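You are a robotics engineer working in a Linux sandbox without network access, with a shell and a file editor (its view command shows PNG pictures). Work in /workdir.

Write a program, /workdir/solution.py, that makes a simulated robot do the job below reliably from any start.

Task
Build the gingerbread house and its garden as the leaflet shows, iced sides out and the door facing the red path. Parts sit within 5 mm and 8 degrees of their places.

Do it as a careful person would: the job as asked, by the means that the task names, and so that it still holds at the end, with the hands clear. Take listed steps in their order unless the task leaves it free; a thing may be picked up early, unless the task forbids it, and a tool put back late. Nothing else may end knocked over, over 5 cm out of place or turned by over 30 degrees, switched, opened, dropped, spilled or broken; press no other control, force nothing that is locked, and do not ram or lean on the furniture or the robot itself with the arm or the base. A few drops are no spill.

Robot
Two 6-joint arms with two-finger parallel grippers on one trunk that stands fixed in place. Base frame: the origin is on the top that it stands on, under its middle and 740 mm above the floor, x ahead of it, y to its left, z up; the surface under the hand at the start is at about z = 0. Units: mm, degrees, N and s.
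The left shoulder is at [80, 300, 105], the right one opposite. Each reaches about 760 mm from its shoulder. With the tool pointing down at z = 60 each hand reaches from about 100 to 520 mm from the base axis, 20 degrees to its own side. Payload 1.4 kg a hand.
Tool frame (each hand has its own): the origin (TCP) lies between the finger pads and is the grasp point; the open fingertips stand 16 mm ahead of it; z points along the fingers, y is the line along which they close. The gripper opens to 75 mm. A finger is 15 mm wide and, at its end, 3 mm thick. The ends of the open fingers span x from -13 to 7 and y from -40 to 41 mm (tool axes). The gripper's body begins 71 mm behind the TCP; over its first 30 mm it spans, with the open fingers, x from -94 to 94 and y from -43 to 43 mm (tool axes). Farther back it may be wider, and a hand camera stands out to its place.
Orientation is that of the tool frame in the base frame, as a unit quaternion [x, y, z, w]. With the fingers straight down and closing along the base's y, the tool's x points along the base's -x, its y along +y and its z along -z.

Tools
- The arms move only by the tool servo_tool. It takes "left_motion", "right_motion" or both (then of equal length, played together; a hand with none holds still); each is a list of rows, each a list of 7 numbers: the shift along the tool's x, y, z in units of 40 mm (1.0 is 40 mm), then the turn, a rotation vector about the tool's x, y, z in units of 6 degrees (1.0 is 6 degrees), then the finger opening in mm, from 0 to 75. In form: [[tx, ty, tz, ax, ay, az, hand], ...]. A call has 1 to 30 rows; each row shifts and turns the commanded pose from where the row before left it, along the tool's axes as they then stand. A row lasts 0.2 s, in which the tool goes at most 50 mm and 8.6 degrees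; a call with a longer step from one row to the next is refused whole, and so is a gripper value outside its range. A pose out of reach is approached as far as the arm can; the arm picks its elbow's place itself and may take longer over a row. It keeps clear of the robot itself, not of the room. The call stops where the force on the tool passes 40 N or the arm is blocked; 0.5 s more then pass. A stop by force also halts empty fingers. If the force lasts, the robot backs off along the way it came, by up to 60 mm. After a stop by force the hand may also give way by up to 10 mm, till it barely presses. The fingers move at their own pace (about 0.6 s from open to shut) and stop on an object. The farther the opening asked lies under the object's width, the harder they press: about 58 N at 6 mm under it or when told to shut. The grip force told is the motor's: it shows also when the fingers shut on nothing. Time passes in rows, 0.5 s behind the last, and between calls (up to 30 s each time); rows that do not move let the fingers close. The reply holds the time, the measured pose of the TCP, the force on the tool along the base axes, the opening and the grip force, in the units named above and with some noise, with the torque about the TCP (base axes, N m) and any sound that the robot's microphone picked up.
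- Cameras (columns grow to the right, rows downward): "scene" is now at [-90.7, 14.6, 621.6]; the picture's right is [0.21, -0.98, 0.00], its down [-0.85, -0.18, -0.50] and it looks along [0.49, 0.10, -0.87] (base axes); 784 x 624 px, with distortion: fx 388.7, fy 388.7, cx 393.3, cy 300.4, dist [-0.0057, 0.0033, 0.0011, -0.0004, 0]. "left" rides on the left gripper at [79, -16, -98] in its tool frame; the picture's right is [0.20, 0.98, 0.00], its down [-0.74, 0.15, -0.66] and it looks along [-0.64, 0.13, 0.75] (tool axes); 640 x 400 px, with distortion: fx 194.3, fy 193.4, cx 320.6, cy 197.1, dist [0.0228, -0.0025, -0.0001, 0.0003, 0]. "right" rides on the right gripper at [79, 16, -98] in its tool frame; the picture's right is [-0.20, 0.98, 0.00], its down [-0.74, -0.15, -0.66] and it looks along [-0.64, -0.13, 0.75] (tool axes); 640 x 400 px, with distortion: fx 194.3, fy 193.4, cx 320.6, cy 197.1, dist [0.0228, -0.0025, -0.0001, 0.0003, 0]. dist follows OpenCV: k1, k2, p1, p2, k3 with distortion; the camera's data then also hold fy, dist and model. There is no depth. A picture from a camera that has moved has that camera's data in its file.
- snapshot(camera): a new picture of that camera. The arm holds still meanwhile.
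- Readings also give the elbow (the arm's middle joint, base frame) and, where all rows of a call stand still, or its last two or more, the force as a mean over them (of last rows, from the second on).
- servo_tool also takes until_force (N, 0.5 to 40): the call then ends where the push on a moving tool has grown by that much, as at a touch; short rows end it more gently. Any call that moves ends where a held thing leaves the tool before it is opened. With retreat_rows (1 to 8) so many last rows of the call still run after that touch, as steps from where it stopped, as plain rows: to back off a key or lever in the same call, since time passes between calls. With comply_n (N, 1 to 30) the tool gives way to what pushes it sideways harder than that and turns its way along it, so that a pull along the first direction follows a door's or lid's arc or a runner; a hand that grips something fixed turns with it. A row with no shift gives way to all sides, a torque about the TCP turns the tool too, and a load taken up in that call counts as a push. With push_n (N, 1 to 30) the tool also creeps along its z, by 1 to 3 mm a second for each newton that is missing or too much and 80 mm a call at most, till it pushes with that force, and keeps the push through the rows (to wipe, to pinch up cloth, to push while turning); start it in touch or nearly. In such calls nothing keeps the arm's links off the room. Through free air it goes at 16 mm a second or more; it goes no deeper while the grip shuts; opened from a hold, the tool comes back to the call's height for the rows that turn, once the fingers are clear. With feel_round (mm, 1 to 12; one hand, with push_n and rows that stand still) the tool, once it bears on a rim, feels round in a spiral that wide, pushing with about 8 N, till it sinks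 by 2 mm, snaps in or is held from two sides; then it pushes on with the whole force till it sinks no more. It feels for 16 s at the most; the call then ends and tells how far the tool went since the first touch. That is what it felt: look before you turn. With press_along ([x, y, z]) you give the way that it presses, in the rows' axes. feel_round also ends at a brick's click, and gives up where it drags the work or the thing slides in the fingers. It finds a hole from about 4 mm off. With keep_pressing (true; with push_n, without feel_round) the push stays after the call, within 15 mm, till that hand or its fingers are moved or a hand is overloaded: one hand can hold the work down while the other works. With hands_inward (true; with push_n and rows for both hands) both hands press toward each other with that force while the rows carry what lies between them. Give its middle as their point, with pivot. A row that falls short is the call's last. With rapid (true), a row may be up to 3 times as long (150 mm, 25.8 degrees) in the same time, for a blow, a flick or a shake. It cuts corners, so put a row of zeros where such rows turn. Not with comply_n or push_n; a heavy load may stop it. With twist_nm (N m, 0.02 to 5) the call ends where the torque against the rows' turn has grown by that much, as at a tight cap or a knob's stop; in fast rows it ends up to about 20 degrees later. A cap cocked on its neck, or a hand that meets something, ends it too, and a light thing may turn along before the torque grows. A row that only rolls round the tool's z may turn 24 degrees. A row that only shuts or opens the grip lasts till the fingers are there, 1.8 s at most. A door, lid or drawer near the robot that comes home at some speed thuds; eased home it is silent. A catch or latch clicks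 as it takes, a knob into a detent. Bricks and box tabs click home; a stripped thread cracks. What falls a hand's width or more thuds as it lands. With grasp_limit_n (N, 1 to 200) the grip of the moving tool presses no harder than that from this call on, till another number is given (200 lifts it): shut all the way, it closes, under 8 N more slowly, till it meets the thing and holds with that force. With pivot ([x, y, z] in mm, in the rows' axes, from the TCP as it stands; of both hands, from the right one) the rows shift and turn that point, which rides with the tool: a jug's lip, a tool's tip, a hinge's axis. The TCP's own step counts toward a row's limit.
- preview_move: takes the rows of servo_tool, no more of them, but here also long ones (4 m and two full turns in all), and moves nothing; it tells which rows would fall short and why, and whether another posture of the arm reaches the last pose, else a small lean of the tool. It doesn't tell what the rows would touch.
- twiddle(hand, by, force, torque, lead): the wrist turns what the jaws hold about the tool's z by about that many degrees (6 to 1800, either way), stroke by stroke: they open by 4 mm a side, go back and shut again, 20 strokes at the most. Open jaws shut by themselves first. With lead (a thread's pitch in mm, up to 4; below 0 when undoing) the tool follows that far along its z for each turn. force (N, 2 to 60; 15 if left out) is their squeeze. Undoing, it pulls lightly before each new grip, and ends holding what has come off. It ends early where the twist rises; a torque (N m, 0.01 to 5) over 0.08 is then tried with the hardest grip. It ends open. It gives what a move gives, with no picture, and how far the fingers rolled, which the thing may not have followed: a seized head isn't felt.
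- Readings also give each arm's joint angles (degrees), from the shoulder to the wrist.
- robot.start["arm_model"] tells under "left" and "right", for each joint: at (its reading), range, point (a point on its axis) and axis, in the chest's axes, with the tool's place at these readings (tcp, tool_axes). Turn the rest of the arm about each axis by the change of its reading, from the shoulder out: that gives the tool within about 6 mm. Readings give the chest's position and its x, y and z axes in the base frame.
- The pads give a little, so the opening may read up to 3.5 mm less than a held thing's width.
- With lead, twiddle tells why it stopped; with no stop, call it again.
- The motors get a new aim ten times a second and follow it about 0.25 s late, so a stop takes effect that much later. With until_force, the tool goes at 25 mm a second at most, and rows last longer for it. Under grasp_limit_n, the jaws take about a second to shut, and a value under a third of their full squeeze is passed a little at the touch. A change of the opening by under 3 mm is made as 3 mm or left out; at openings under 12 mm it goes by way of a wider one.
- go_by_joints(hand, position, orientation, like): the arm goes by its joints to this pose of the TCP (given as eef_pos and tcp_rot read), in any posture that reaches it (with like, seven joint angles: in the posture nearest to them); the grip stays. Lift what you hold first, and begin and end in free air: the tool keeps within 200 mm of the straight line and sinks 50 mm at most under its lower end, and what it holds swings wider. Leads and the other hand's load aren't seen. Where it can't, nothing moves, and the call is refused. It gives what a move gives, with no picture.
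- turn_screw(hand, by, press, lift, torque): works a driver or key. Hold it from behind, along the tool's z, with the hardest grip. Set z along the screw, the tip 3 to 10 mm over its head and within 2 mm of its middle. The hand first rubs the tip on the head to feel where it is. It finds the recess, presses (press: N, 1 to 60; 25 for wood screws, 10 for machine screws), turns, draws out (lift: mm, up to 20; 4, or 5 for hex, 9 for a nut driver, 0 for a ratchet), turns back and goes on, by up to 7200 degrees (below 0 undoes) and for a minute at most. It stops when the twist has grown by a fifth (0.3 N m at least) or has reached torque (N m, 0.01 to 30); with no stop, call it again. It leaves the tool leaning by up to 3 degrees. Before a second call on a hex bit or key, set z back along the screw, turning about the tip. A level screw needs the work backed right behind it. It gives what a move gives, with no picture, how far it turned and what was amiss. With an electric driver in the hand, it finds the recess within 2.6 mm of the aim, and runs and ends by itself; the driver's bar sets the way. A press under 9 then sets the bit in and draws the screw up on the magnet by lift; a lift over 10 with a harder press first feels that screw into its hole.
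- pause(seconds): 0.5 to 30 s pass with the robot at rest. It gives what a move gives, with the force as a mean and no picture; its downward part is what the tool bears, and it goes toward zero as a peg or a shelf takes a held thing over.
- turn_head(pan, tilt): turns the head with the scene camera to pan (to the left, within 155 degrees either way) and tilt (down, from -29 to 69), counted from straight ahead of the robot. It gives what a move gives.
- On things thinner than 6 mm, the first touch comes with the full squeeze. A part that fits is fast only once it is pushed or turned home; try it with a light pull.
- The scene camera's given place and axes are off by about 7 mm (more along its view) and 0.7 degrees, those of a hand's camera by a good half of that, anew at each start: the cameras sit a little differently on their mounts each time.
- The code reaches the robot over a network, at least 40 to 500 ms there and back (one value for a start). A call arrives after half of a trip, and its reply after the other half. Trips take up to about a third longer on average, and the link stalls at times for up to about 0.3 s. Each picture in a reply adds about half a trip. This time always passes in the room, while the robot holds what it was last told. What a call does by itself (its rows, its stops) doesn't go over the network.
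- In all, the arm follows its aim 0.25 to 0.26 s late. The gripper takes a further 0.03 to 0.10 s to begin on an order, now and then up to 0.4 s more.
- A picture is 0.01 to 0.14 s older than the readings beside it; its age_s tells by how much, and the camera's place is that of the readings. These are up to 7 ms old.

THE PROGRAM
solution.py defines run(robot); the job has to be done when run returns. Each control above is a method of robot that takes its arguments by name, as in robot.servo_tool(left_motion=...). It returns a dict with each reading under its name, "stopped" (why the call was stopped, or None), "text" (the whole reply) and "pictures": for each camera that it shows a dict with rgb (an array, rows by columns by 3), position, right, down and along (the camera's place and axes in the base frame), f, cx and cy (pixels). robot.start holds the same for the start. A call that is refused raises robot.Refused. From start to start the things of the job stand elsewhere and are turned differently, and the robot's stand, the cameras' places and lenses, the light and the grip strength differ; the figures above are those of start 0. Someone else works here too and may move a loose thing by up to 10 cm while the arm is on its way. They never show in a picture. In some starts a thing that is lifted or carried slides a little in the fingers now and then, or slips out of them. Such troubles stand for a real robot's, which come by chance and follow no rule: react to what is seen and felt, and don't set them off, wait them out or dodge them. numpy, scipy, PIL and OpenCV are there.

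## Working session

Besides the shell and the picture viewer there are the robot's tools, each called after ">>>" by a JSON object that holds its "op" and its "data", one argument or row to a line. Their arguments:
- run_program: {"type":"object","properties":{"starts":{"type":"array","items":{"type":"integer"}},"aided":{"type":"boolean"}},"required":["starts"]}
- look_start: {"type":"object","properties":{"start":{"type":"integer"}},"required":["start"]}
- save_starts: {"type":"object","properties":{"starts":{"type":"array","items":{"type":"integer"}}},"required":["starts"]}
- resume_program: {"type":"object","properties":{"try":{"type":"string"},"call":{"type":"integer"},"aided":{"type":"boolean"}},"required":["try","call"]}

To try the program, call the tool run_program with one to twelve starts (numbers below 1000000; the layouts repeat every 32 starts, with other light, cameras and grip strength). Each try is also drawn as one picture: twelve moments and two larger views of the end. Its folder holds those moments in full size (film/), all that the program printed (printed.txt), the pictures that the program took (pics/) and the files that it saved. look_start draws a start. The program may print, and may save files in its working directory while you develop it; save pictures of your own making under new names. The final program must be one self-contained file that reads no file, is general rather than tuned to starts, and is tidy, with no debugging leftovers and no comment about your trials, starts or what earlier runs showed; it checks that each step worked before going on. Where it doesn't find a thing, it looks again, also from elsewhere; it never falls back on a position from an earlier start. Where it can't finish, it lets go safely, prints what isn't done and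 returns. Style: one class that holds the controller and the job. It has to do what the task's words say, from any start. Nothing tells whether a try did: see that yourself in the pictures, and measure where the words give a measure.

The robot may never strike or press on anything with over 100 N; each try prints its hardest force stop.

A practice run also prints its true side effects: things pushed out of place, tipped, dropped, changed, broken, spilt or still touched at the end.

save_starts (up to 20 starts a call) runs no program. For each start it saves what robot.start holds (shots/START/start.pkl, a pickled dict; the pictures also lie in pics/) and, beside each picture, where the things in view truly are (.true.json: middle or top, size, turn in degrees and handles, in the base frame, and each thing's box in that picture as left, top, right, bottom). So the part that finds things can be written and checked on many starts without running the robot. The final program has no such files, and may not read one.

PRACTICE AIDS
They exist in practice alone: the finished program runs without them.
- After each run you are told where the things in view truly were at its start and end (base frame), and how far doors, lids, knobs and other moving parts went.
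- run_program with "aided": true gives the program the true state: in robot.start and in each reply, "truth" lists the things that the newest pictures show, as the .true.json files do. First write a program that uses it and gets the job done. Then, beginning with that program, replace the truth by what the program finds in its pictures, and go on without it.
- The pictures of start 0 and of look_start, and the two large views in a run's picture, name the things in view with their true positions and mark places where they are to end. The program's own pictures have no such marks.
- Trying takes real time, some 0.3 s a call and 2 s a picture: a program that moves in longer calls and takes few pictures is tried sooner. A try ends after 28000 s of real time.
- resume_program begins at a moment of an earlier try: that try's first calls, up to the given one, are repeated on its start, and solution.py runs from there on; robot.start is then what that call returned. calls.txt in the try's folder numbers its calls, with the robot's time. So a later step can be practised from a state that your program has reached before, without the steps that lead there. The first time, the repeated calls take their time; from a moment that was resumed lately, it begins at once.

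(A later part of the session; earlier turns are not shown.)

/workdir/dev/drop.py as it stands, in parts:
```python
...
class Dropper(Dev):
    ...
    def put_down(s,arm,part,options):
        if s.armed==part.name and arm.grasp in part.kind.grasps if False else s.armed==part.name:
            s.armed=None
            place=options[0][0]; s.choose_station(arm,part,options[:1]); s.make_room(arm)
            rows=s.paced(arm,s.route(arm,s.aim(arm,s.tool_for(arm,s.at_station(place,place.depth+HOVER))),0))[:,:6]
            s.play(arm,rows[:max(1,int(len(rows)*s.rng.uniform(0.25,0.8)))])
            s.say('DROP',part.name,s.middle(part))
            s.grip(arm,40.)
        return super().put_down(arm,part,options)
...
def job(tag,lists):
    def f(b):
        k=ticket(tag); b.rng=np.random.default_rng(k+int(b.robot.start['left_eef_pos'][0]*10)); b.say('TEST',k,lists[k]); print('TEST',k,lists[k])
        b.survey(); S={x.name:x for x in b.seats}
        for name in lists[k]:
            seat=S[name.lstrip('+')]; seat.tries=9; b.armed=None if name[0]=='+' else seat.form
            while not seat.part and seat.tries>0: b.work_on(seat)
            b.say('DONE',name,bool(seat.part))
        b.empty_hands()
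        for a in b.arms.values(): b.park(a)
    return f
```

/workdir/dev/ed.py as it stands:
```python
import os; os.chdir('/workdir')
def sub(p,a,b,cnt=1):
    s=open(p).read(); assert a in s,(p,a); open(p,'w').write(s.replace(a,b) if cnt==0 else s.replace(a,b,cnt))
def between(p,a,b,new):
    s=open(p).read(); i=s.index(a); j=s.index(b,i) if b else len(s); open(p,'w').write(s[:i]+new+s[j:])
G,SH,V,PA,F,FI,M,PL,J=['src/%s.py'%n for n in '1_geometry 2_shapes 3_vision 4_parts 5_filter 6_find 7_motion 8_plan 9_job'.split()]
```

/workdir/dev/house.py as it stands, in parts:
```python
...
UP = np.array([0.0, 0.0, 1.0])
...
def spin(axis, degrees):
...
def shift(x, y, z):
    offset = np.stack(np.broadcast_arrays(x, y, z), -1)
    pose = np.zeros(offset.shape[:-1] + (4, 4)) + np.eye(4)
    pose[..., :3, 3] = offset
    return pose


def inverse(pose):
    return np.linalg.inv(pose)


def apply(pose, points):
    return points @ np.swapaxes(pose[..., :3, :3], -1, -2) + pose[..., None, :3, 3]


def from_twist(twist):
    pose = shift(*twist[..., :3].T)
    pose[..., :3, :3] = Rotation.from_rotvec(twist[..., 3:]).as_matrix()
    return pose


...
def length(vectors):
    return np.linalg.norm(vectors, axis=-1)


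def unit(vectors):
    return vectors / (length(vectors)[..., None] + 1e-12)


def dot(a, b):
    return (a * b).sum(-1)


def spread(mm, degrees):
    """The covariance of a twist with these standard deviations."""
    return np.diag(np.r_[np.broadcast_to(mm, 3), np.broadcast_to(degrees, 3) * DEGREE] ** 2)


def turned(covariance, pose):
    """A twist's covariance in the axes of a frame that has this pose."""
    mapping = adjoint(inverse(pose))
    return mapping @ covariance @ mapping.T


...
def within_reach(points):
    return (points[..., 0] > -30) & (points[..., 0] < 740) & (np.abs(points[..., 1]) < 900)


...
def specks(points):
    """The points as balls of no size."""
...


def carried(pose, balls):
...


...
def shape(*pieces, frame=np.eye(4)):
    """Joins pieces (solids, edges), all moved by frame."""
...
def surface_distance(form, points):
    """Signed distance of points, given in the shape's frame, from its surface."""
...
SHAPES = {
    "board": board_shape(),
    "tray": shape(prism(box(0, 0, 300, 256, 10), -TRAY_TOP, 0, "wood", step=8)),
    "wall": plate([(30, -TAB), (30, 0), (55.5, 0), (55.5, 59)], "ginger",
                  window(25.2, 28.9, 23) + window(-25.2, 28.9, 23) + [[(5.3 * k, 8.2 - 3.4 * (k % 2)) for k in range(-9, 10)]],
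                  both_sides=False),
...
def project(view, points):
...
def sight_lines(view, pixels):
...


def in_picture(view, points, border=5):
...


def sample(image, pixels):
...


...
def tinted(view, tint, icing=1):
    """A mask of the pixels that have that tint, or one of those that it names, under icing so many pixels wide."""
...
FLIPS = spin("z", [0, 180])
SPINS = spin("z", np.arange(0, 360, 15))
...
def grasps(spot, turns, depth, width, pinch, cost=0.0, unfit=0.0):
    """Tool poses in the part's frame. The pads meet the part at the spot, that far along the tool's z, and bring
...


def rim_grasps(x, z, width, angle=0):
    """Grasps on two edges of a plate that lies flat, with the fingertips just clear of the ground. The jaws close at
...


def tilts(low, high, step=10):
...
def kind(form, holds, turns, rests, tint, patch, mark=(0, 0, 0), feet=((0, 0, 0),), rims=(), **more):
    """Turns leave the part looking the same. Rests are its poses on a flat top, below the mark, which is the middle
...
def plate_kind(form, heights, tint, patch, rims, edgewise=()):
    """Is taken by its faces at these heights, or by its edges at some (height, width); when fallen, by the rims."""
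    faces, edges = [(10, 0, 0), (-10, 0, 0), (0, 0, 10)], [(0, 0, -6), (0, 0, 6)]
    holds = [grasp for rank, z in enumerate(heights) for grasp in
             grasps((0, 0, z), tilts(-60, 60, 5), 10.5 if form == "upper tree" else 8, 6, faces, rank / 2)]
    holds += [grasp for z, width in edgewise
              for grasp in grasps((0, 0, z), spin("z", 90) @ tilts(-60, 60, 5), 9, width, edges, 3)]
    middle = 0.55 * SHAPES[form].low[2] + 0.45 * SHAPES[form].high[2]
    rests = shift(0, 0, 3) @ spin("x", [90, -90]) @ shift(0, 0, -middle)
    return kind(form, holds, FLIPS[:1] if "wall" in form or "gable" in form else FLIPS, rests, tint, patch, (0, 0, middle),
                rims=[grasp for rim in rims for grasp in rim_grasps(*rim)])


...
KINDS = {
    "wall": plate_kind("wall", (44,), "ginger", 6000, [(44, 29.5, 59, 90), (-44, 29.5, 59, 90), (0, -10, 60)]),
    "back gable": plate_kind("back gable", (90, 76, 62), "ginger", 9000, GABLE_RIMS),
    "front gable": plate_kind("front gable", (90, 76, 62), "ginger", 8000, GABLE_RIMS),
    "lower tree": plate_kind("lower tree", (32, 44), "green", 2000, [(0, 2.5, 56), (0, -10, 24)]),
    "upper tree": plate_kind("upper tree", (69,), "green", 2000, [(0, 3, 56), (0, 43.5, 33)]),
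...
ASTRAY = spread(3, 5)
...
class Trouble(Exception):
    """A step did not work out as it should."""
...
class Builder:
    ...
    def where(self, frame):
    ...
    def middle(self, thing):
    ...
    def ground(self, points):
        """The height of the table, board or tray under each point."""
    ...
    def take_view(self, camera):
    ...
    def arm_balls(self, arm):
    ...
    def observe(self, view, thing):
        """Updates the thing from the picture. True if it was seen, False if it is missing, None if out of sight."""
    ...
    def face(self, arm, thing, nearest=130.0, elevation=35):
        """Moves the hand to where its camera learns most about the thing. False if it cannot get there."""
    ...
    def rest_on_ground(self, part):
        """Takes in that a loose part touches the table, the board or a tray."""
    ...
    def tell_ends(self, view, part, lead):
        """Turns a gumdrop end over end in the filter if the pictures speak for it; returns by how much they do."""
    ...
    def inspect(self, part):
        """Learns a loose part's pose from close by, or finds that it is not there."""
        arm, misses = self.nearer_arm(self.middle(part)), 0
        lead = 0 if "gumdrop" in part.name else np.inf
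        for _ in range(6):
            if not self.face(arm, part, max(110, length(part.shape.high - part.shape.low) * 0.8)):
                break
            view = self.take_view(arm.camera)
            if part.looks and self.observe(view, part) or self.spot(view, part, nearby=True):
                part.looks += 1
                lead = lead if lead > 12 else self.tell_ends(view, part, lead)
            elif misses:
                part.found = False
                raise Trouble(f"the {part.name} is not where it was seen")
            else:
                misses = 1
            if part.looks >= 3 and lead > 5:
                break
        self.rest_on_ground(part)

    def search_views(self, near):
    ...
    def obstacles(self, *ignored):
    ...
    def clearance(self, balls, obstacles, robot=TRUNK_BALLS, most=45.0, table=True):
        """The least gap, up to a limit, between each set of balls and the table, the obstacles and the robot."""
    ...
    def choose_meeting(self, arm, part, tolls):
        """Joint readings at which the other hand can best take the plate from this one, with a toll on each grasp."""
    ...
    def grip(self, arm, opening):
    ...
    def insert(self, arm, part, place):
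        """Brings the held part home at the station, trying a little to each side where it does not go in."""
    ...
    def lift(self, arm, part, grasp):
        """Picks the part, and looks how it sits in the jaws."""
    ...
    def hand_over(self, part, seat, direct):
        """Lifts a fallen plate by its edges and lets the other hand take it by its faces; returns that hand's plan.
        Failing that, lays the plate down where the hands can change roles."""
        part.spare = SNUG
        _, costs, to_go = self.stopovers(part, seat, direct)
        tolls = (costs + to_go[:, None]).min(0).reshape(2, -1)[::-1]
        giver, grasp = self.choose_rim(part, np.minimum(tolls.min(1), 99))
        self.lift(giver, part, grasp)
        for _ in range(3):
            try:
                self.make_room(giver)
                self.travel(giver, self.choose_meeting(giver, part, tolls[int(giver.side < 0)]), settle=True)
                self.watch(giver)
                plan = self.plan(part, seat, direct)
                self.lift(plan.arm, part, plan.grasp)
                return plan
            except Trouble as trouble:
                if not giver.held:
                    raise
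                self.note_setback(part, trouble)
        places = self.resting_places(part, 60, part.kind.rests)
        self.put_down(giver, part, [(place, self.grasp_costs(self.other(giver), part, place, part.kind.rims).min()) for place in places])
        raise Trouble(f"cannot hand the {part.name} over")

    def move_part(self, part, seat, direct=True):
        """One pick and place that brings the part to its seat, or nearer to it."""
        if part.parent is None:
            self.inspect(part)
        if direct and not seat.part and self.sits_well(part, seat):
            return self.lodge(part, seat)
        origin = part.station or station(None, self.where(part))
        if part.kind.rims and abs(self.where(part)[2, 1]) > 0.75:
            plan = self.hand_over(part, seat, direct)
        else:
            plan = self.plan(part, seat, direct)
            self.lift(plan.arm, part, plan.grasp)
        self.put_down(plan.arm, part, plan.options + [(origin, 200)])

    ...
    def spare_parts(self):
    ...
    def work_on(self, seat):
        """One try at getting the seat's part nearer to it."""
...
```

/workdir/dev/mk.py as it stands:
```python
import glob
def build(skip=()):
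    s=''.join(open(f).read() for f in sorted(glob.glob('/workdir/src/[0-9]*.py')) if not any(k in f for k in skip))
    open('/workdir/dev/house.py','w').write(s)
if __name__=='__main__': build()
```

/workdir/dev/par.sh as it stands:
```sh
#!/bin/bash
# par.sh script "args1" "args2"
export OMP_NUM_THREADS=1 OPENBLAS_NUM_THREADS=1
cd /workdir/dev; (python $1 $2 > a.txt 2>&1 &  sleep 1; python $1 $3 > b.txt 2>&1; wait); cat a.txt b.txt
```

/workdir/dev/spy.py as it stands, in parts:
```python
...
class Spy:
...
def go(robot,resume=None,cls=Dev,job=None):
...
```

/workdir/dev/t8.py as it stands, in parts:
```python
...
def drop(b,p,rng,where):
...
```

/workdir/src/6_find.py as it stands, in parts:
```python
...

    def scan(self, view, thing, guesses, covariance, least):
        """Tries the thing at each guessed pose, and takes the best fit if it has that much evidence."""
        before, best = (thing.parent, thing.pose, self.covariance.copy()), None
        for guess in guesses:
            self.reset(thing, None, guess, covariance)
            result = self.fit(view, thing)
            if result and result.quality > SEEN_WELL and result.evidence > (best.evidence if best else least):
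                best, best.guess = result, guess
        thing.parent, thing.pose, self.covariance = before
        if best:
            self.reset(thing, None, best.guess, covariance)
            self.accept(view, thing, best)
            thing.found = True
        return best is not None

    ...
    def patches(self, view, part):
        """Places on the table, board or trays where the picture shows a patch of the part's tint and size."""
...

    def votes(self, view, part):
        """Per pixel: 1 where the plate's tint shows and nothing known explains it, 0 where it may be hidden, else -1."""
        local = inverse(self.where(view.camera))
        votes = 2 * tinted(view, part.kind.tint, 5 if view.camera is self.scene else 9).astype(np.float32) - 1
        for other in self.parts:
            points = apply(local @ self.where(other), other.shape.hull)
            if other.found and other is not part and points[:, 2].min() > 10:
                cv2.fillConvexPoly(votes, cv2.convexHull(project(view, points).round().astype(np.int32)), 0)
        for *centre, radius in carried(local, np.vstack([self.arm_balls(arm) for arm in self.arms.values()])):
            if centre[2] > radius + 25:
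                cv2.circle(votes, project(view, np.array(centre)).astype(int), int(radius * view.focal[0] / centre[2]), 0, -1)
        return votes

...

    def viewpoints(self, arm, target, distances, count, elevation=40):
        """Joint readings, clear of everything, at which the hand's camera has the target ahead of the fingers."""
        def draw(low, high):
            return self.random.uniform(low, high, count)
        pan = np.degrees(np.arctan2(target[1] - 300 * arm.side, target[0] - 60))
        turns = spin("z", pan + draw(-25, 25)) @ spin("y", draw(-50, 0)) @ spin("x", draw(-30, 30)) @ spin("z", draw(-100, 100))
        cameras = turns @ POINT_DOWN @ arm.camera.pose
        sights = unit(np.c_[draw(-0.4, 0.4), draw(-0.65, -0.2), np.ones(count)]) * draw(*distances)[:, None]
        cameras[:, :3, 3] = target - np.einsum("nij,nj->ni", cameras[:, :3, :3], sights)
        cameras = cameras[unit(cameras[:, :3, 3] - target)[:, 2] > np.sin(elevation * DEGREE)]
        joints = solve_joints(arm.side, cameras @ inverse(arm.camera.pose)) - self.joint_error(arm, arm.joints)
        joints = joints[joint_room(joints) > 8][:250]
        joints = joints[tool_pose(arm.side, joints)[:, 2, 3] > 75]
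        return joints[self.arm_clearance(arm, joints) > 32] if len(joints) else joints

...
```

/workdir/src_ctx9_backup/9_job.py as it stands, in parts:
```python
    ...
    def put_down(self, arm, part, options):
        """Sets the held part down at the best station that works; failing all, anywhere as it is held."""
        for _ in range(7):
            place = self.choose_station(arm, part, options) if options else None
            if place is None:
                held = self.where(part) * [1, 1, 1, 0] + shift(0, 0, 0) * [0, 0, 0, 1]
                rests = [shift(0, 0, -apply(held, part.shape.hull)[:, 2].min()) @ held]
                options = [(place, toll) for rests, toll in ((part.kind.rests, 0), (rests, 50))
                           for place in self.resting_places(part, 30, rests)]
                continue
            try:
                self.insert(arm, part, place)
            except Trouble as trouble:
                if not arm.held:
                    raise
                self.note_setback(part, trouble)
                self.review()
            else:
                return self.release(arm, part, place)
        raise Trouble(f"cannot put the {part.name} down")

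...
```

```bash
cd /workdir/dev; cat > /tmp/e.py <<'E'
import sys; sys.path.insert(0,'/workdir/dev')
from ed import *
sub(FI,'''    def scan(self, view, thing, guesses, covariance, least):
        """Tries the thing at each guessed pose, and takes the best fit if it has that much evidence."""
''','''    def scan(self, view, thing, guesses, covariance, least, allowed=lambda pose: True):
        """Tries the thing at each guessed pose, and takes the best allowed fit if it has that much evidence."""
''')
sub(FI,'''                best, best.guess = result, guess
''','''                if allowed(guess @ from_twist(result.twist)):
                    best, best.guess = result, guess
''')
between(FI,'    def votes(','    def viewpoints(','''    def poll(self, view, part):
        """A function from a plate's poses to the mean vote of the pixels that it would cover: 1 where its tint shows
        and nothing known explains that, 0 where it may be hidden, else -1. With it comes the mask of the ones."""
        local = inverse(self.where(view.camera))
        votes = 2 * tinted(view, part.kind.tint, 5 if view.camera is self.scene else 9).astype(np.float32) - 1
        covered = np.zeros(votes.shape, np.uint8)
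        for other in self.parts:
            points = apply(local @ self.where(other), other.shape.hull)
            if other.found and other is not part and points[:, 2].min() > 10:
                cv2.fillConvexPoly(covered, cv2.convexHull(project(view, points).round().astype(np.int32)), 1)
        for *centre, radius in carried(local, np.vstack([self.arm_balls(arm) for arm in self.arms.values()])):
            if centre[2] > radius + 25:
                cv2.circle(covered, project(view, np.array(centre)).astype(int), int(radius * view.focal[0] / centre[2]), 1, -1)
        votes[cv2.dilate(covered, np.ones((5, 5))) > 0] = 0
        inner = self.random.uniform(part.shape.low, part.shape.high, (110, 3))
        inner = inner[surface_distance(part.shape, inner) < 0]

        def vote(poses):
            points = apply(local @ poses, inner).reshape(-1, len(inner), 3)
            return (sample(votes, project(view, points)) * in_picture(view, points, 0)).mean(1).reshape(poses.shape[:-2])
        return vote, votes > 0

    def covering(self, view, part, vote, spots):
        """Poses on the ground, lying or leaning, in which a plate would cover the most votes. They are found by
        climbing from random ones at the spots."""
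        eye, others = self.where(view.camera)[:3, 3], self.obstacles(part, *self.tops)
        hull, from_mark = part.shape.hull[::4] - part.kind.mark, shift(*-part.kind.mark)
        poses = shift(*self.random.choice(spots, 2500).T)[:, None]
        poses[:, 0, :3, :3] = Rotation.from_quat(self.random.normal(size=(len(poses), 4))).as_matrix()
        steps = np.r_[[0.1 * part.kind.patch ** 0.5] * 3, [0.25] * 3]
        for keep, step in ((80, 1), (40, 0.8), (25, 0.6), (18, 0.4), (14, 0.2), (14, 0)):
            rays = unit(poses[..., :3, 3] - eye)
            for _ in range(2):
                points = apply(poses, hull)
                heights = (points[..., 2] - self.ground(points)).min(-1, keepdims=True)
                poses[..., :3, 3] -= rays * heights / np.minimum(rays[..., 2:], -0.1)
            normals = poses[..., :3, 1]
            covers = vote(poses @ from_mark) * (np.abs(dot(rays, normals)) + 0.15) * (1 + 0.1 * np.abs(normals[..., 2]))
            best = np.argsort(-covers.max(1))[:min(6 * keep, (covers.max(1) > 0.07).sum())]
            poses = poses[best, covers.argmax(1)[best]]
            poses = poses[self.clearance(specks(apply(poses, hull)), others, table=False) > -7][:keep] if len(poses) else poses
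            if not len(poses) or not step:
                return list(poses @ from_mark)
            poses = poses[:, None] @ from_twist(np.vstack([np.zeros(6), self.random.normal(0, step * steps, (24, 6))]))

    def spot_plate(self, view, part, nearby, guesses):
        """Looks for a fallen plate at these guesses, and at each larger patch of its tint."""
        camera, (vote, mask) = self.where(view.camera), self.poll(view, part)
        labels = cv2.connectedComponents(cv2.dilate(mask.astype(np.uint8), np.ones((3, 3))))[1][mask]
        rays = sight_lines(view, np.vstack([np.argwhere(mask)[:, ::-1], view.centre]))[:-1] @ camera[:3, :3].T
        depths = (camera[2, 3] - 35) / np.maximum(-rays[:, 2], 0.1)
        spots = camera[:3, 3] + depths[:, None] * rays
        near = length(spots - self.middle(part)) < 80 if nearby else within_reach(spots)
        shares = np.bincount(labels, near * depths ** 2 / length(rays)) / view.focal[0] ** 2 / part.kind.patch
        for label in np.argsort(np.abs(shares - 0.8))[:12]:
            if shares[label] > 0.1 and len(guesses) < 50:
                guesses += self.covering(view, part, vote, spots[near & (labels == label)])
        guesses = [guess @ flip for guess in guesses for flip in FLIPS[:3 - len(part.kind.turns)]]
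        return self.scan(view, part, guesses, turned(spread(5, 9), shift(*-part.kind.mark)), 6, lambda pose: vote(pose) > 0.25)

    def spot(self, view, part, nearby=False):
        """Looks for a part that lies loose anywhere in the picture, or only near where it is thought to be."""
        guesses = list(self.where(part) @ spin("x", [0, 0, 0, 18, -18])) if nearby or part.ghost else []
        if part.kind.rims:
            seen = self.spot_plate(view, part, nearby, guesses)
        else:
            spots = [p for p in self.patches(view, part) if not nearby or length(p - self.middle(part)) < 60]
            guesses += [shift(*p) @ turn @ rest for p in spots for rest in part.kind.rests for turn in SPINS[::2]]
            seen = self.scan(view, part, guesses, spread(5, 9), least=3)
        if seen:
            part.station, part.slack, part.looks, part.ghost = None, ASTRAY, 0, False
        return seen

''')
E
python /tmp/e.py; python mk.py;  time ./par.sh t9.py "0 1 2 3 4 5 6" "7 8 9 10 11 12"
```

```text
15557 lower tree 127s:9(t70 q0.69 e13) 139r:19(t65 q0.58 e13) 141r:- 143r:- 145r:- 149r:- 153r:6(t61 q0.59 e18) 166s:9(t68 q0.63 e11) 0.3s
15557 upper tree 166s:6(t83 q0.83 e32) 178r:10(t88 q0.80 e54) 180r:8(t89 q0.82 e54) 182r:10(t88 q0.80 e51) 184r:9(t89 q0.82 e55) 188r:9(t89 q0.87 e53) 192r:8(t89 q0.84 e55) 0.7s
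15542 front gable 305s:38(t61 q0.57 e8) 319s:14(t87 q0.87 e30) 323s:16(t87 q0.88 e26) 327s:12(t88 q0.82 e26) 336r:- 339r:16(t89 q0.86 e14) 341s:23(t74 q0.52 e8) 344r:- 0.8s
15542 fence 323s:476(t26 q0.65 e11) 325s:- 327s:343(t3 q0.77 e10) 333r:- 336r:22(t21 q0.68 e13) 339r:6(t82 q0.61 e23) 341s:482(t25 q0.67 e11) 0.9s
15565 wall 228s:- 232s:475(t19 q0.59 e13) 234s:- 239l:- 252l:- 295s:21(t24 q0.66 e6) 299s:31(t4 q0.65 e14) 301s:- 0.8s
15545 man 274s:3(t88 q0.84 e17) 277r:3(t89 q0.63 e35) 280r:3(t88 q0.62 e31) 283r:3(t88 q0.65 e36) 1.0s
15577 fence 202s:22(t49 q0.79 e9) 206s:15(t46 q0.70 e8) 208s:- 213r:12(t64 q0.84 e63) 218r:17(t64 q0.52 e18) 220r:- 224r:14(t65 q0.76 e59) 242s:- 0.7s
15521 wall 159s:46(t24 q0.73 e11) 163s:- 165s:- 170l:50(t25 q0.78 e24) 173l:- 186l:50(t25 q0.76 e41) 189l:- 212l:45(t25 q0.62 e19) 0.7s
15521 fence 286s:- 291r:2(t88 q0.61 e22) 0.9s
15533 wall 138s:14(t76 q0.71 e12) 142s:11(t75 q0.84 e17) 144s:2(t76 q0.86 e18) 149l:9(t78 q0.85 e29) 152l:1(t77 q0.75 e26) 155l:4(t74 q0.79 e26) 158l:1(t79 q0.81 e65) 161l:- 1.2s
15533 lower tree 214s:- 218s:- 220s:11(t11 q0.77 e13) 222s:- 225l:8(t16 q0.62 e8) 228l:4(t3 q0.62 e21) 234l:11(t23 q0.68 e18) 298s:- 0.4s
15581 man 103s:- 106r:- 109r:- 110s:22(t21 q0.83 e8) 114s:- 116s:- 121r:12(t1 q0.71 e31) 123s:25(t23 q0.79 e10) 0.6s
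15581 back gable 323s:43(t31 q0.89 e36) 327s:14(t38 q0.64 e19) 329s:25(t37 q0.72 e23) 334r:- 337r:- 397s:17(t38 q0.72 e24) 401s:17(t41 q0.67 e21) 403s:21(t40 q0.67 e22) 0.8s
real	0m37.219s
user	1m3.916s
sys	0m0.733s
```

```bash
cd /workdir/dev; cat > /tmp/e.py <<'E'
import sys; sys.path.insert(0,'/workdir/dev')
from ed import *
sub(PA,'''    """Is taken by its faces at these heights, or by its edges at some (height, width); when fallen, by the rims."""
''','''    """Is taken by its faces at these heights, or by its edges at some (height, width). When it has fallen, it is
    taken by the rims, or by its faces anywhere along its outline."""
''')
sub(PA,'''    return kind(form, holds, FLIPS[:1] if "wall" in form or "gable" in form else FLIPS, rests, tint, patch, (0, 0, middle),
                rims=[grasp for rim in rims for grasp in rim_grasps(*rim)])
''','''    rims = [grasp for rim in rims for grasp in rim_grasps(*rim)]
    for turn in tilts(60, 300, 30):
        ray = middle * UP + np.outer(np.arange(90), turn[:3, 2])
        for spot in ray[surface_distance(SHAPES[form], ray + 7 * turn[:3, 2]) < 0][-1:]:
            rims += grasps(spot, turn @ tilts(-20, 20, 20), 11, 6, faces, 3)
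    turns = FLIPS[:1] if "wall" in form or "gable" in form else FLIPS
    return kind(form, holds, turns, rests, tint, patch, (0, 0, middle), rims=rims)
''')
sub(J,'''        if part.kind.rims and abs(self.where(part)[2, 1]) > 0.75:
            plan = self.hand_over(part, seat, direct)
        else:
            plan = self.plan(part, seat, direct)
            self.lift(plan.arm, part, plan.grasp)
''','''        try:
            plan = self.plan(part, seat, direct)
        except Trouble:
            if part.parent or not part.kind.rims:
                raise
            plan = self.hand_over(part, seat, direct)
        else:
            self.lift(plan.arm, part, plan.grasp)
''')
sub(J,'Lifts a fallen plate by its edges and lets the other hand take it by its faces; returns','Lifts a fallen plate as it lies and lets the other hand take it the right way; returns')
between(FI,'        for _ in range(6):\n            if not self.face(arm, part, max(110','        self.rest_on_ground(part)\n','''        for _ in range(7):
            if not self.face(arm, part, max(110, length(part.shape.high - part.shape.low) * 0.8)):
                break
            view = self.take_view(arm.camera)
            if part.looks and self.observe(view, part) or self.spot(view, part, nearby=True):
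                part.looks += 1
                lead = lead if lead > 12 else self.tell_ends(view, part, lead)
            else:
                misses += 1
            if misses > 1 + bool(part.kind.rims):
                part.found = False
                raise Trouble(f"the {part.name} is not where it was seen")
            if part.looks >= 3 and lead > 5:
                break
''')
E
python /tmp/e.py; python mk.py; python - <<'E'
from house import *
for n,k in KINDS.items():
    if k.rims: print(n,len(k.rims),sum(g.width==6 for g in k.rims),np.unique([g.pinch[2].round()[[0,2]]-[0,10] for g in k.rims if g.width==6],axis=0).tolist())
E
time ./par.sh t8.py "18 20 24 26 28 30 32" "3 5 13 21 23 25 27" | cut -c1-230
```

```text
wall 108 54 [[-48.0, 20.0], [-48.0, 49.0], [-29.0, 4.0], [-15.0, -5.0], [0.0, -4.0], [14.0, -5.0], [29.0, 4.0], [48.0, 21.0], [48.0, 49.0]]
back gable 104 54 [[-48.0, 18.0], [-47.0, 46.0], [-37.0, 67.0], [-29.0, -5.0], [0.0, -3.0], [29.0, -5.0], [37.0, 67.0], [47.0, 46.0], [48.0, 18.0]]
front gable 104 54 [[-48.0, 18.0], [-47.0, 46.0], [-37.0, 67.0], [-29.0, -5.0], [0.0, -3.0], [29.0, -5.0], [37.0, 67.0], [47.0, 46.0], [48.0, 18.0]]
lower tree 92 54 [[-22.0, 8.0], [-12.0, 20.0], [-12.0, 27.0], [-8.0, 6.0], [0.0, -3.0], [8.0, 6.0], [12.0, 20.0], [12.0, 27.0], [22.0, 8.0]]
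upper tree 86 48 [[-18.0, 7.0], [-15.0, 28.0], [-9.0, 42.0], [-8.0, 37.0], [8.0, 37.0], [9.0, 42.0], [15.0, 28.0], [17.0, 7.0]]
fence 92 54 [[-17.0, 19.0], [-16.0, 9.0], [-10.0, 3.0], [-8.0, -4.0], [0.0, -4.0], [8.0, -4.0], [10.0, 3.0], [16.0, 9.0], [17.0, 19.0]]
man 112 54 [[-13.0, 26.0], [-7.0, 7.0], [-7.0, 14.0], [-2.0, 18.0], [0.0, -3.0], [2.0, 18.0], [6.0, 7.0], [7.0, 14.0], [13.0, 26.0]]
18 right upper tree half [ 424. -388.   19.] icing up OK  !no way to hand the upper tree over !no way to hand the upper tree over !no way to hand the upper tree over uppertr:?0(0>0)~T !cannot hand the upper tree over uppertr:R16(6
20 right fence [ 335. -581.   19.] down OK fence:l15(72>44)  3s
24 back gable [310. 273.  21.] icing up OK  !the left arm cannot reach that far backgab:r22(31>30)~front g backgab:l6(40>40)  2s
26 left lower tree half [ 293. -290.   19.] down OK lowertr:l5(53>5)  3s
28 left upper tree half [454. -69.  19.] icing up OK uppertr:l7(52>15)  1s
30 left fence [364.  -9.  21.] down OK  !no way to hand the fence over !no way to hand the fence over !no way to hand the fence over fence:?0(26>26)~T !cannot hand the fence over !no way to hand the fence over !no way to hand the 
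32 gingerbread man [ 337. -184.   19.] down OK man:l9(35>45)  5s
3 front gable [352. 284.  21.] down OK  !no way to hand the front gable over frontga:r46(42>55)  2s
5 right lower tree half [ 433. -532.   19.] icing up OK  !no way to hand the lower tree over !no way to hand the lower tree over !no way to hand the lower tree over lowertr:?0(0>0)~T !cannot hand the lower tree over lowertr:r6(40>
13 back gable [386. -22.  21.] down OK  !no way to hand the back gable over backgab:r63(42>55)~front g backgab:r12(15>15)  2s
21 gingerbread man [390. -61.  21.] icing up OK man:l9(56>45)  3s
23 right wall [393.  23.  21.] icing up OK wall:r10(32>30)  2s
25 front gable [184. 339.  19.] down OK frontga:r10(41>30)  2s
27 right lower tree half [284.  35.  21.] icing up OK  !no way to hand the lower tree over !no way to hand the lower tree over !no way to hand the lower tree over lowertr:?0(26>26)~T !cannot hand the lower tree over !no way to han
real	0m45.054s
user	1m16.927s
sys	0m0.256s
```

```bash
cd /workdir/dev; python - <<'E'
from ed import *
sub(J,'''        self.lift(giver, part, grasp)
        for _ in range(3):
''','''        self.lift(giver, part, grasp)
        tolls = tolls[int(giver.side < 0)]
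        for _ in range(3 * np.isfinite(tolls).any()):
''')
sub(J,"self.choose_meeting(giver, part, tolls[int(giver.side < 0)])","self.choose_meeting(giver, part, tolls)")
sub('dev/drop.py',"s.grip(arm,40.)","s.grip(arm,min(75,arm.width+25))")
sub('dev/drop.py',"        if s.armed==part.name and arm.grasp in part.kind.grasps if False else s.armed==part.name:","        if s.armed==part.name and options[0][0].parent:")
sub('dev/drop.py',"while not seat.part and seat.tries>0: b.work_on(seat)","while not seat.part and seat.tries>0:\n                if sum(p.name==seat.form for p in b.spare_parts())>1 and b.armed is None and name[0]!='+':\n                    for p in b.spare_parts():\n                        if p.name==seat.form and p.parent is not None and p.parent is not b.board: p.setbacks=6\n                b.work_on(seat)\n            for p in b.parts: p.setbacks=min(p.setbacks,1)")
sub('dev/drop.py',"seat.tries=9","seat.tries=7")
E
python mk.py
cat > ../solution.py <<'E'
import sys; sys.path.insert(0,'/workdir/dev')
from drop import *
H=['+left wall','+right wall','+back gable','+front gable']
L=[['left wall','right fence'],['right wall','left lower tree half'],['back gable','gingerbread man'],['front gable','left fence'],
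   ['+right lower tree half','right upper tree half','left wall'],['gingerbread man','back gable'],['left fence','right wall'],
   H+['left roof panel'],H+['right roof panel'],H+['+left roof panel','right roof panel']]
def run(robot):
    Spy.limit=600; go(robot,cls=Dropper,job=job('b',L))
E
rm -rf ../runs/02[0-4]* ; df -h /workdir | tail -1
```

```text
/dev/vda        252G   25G   57G  31% /
```

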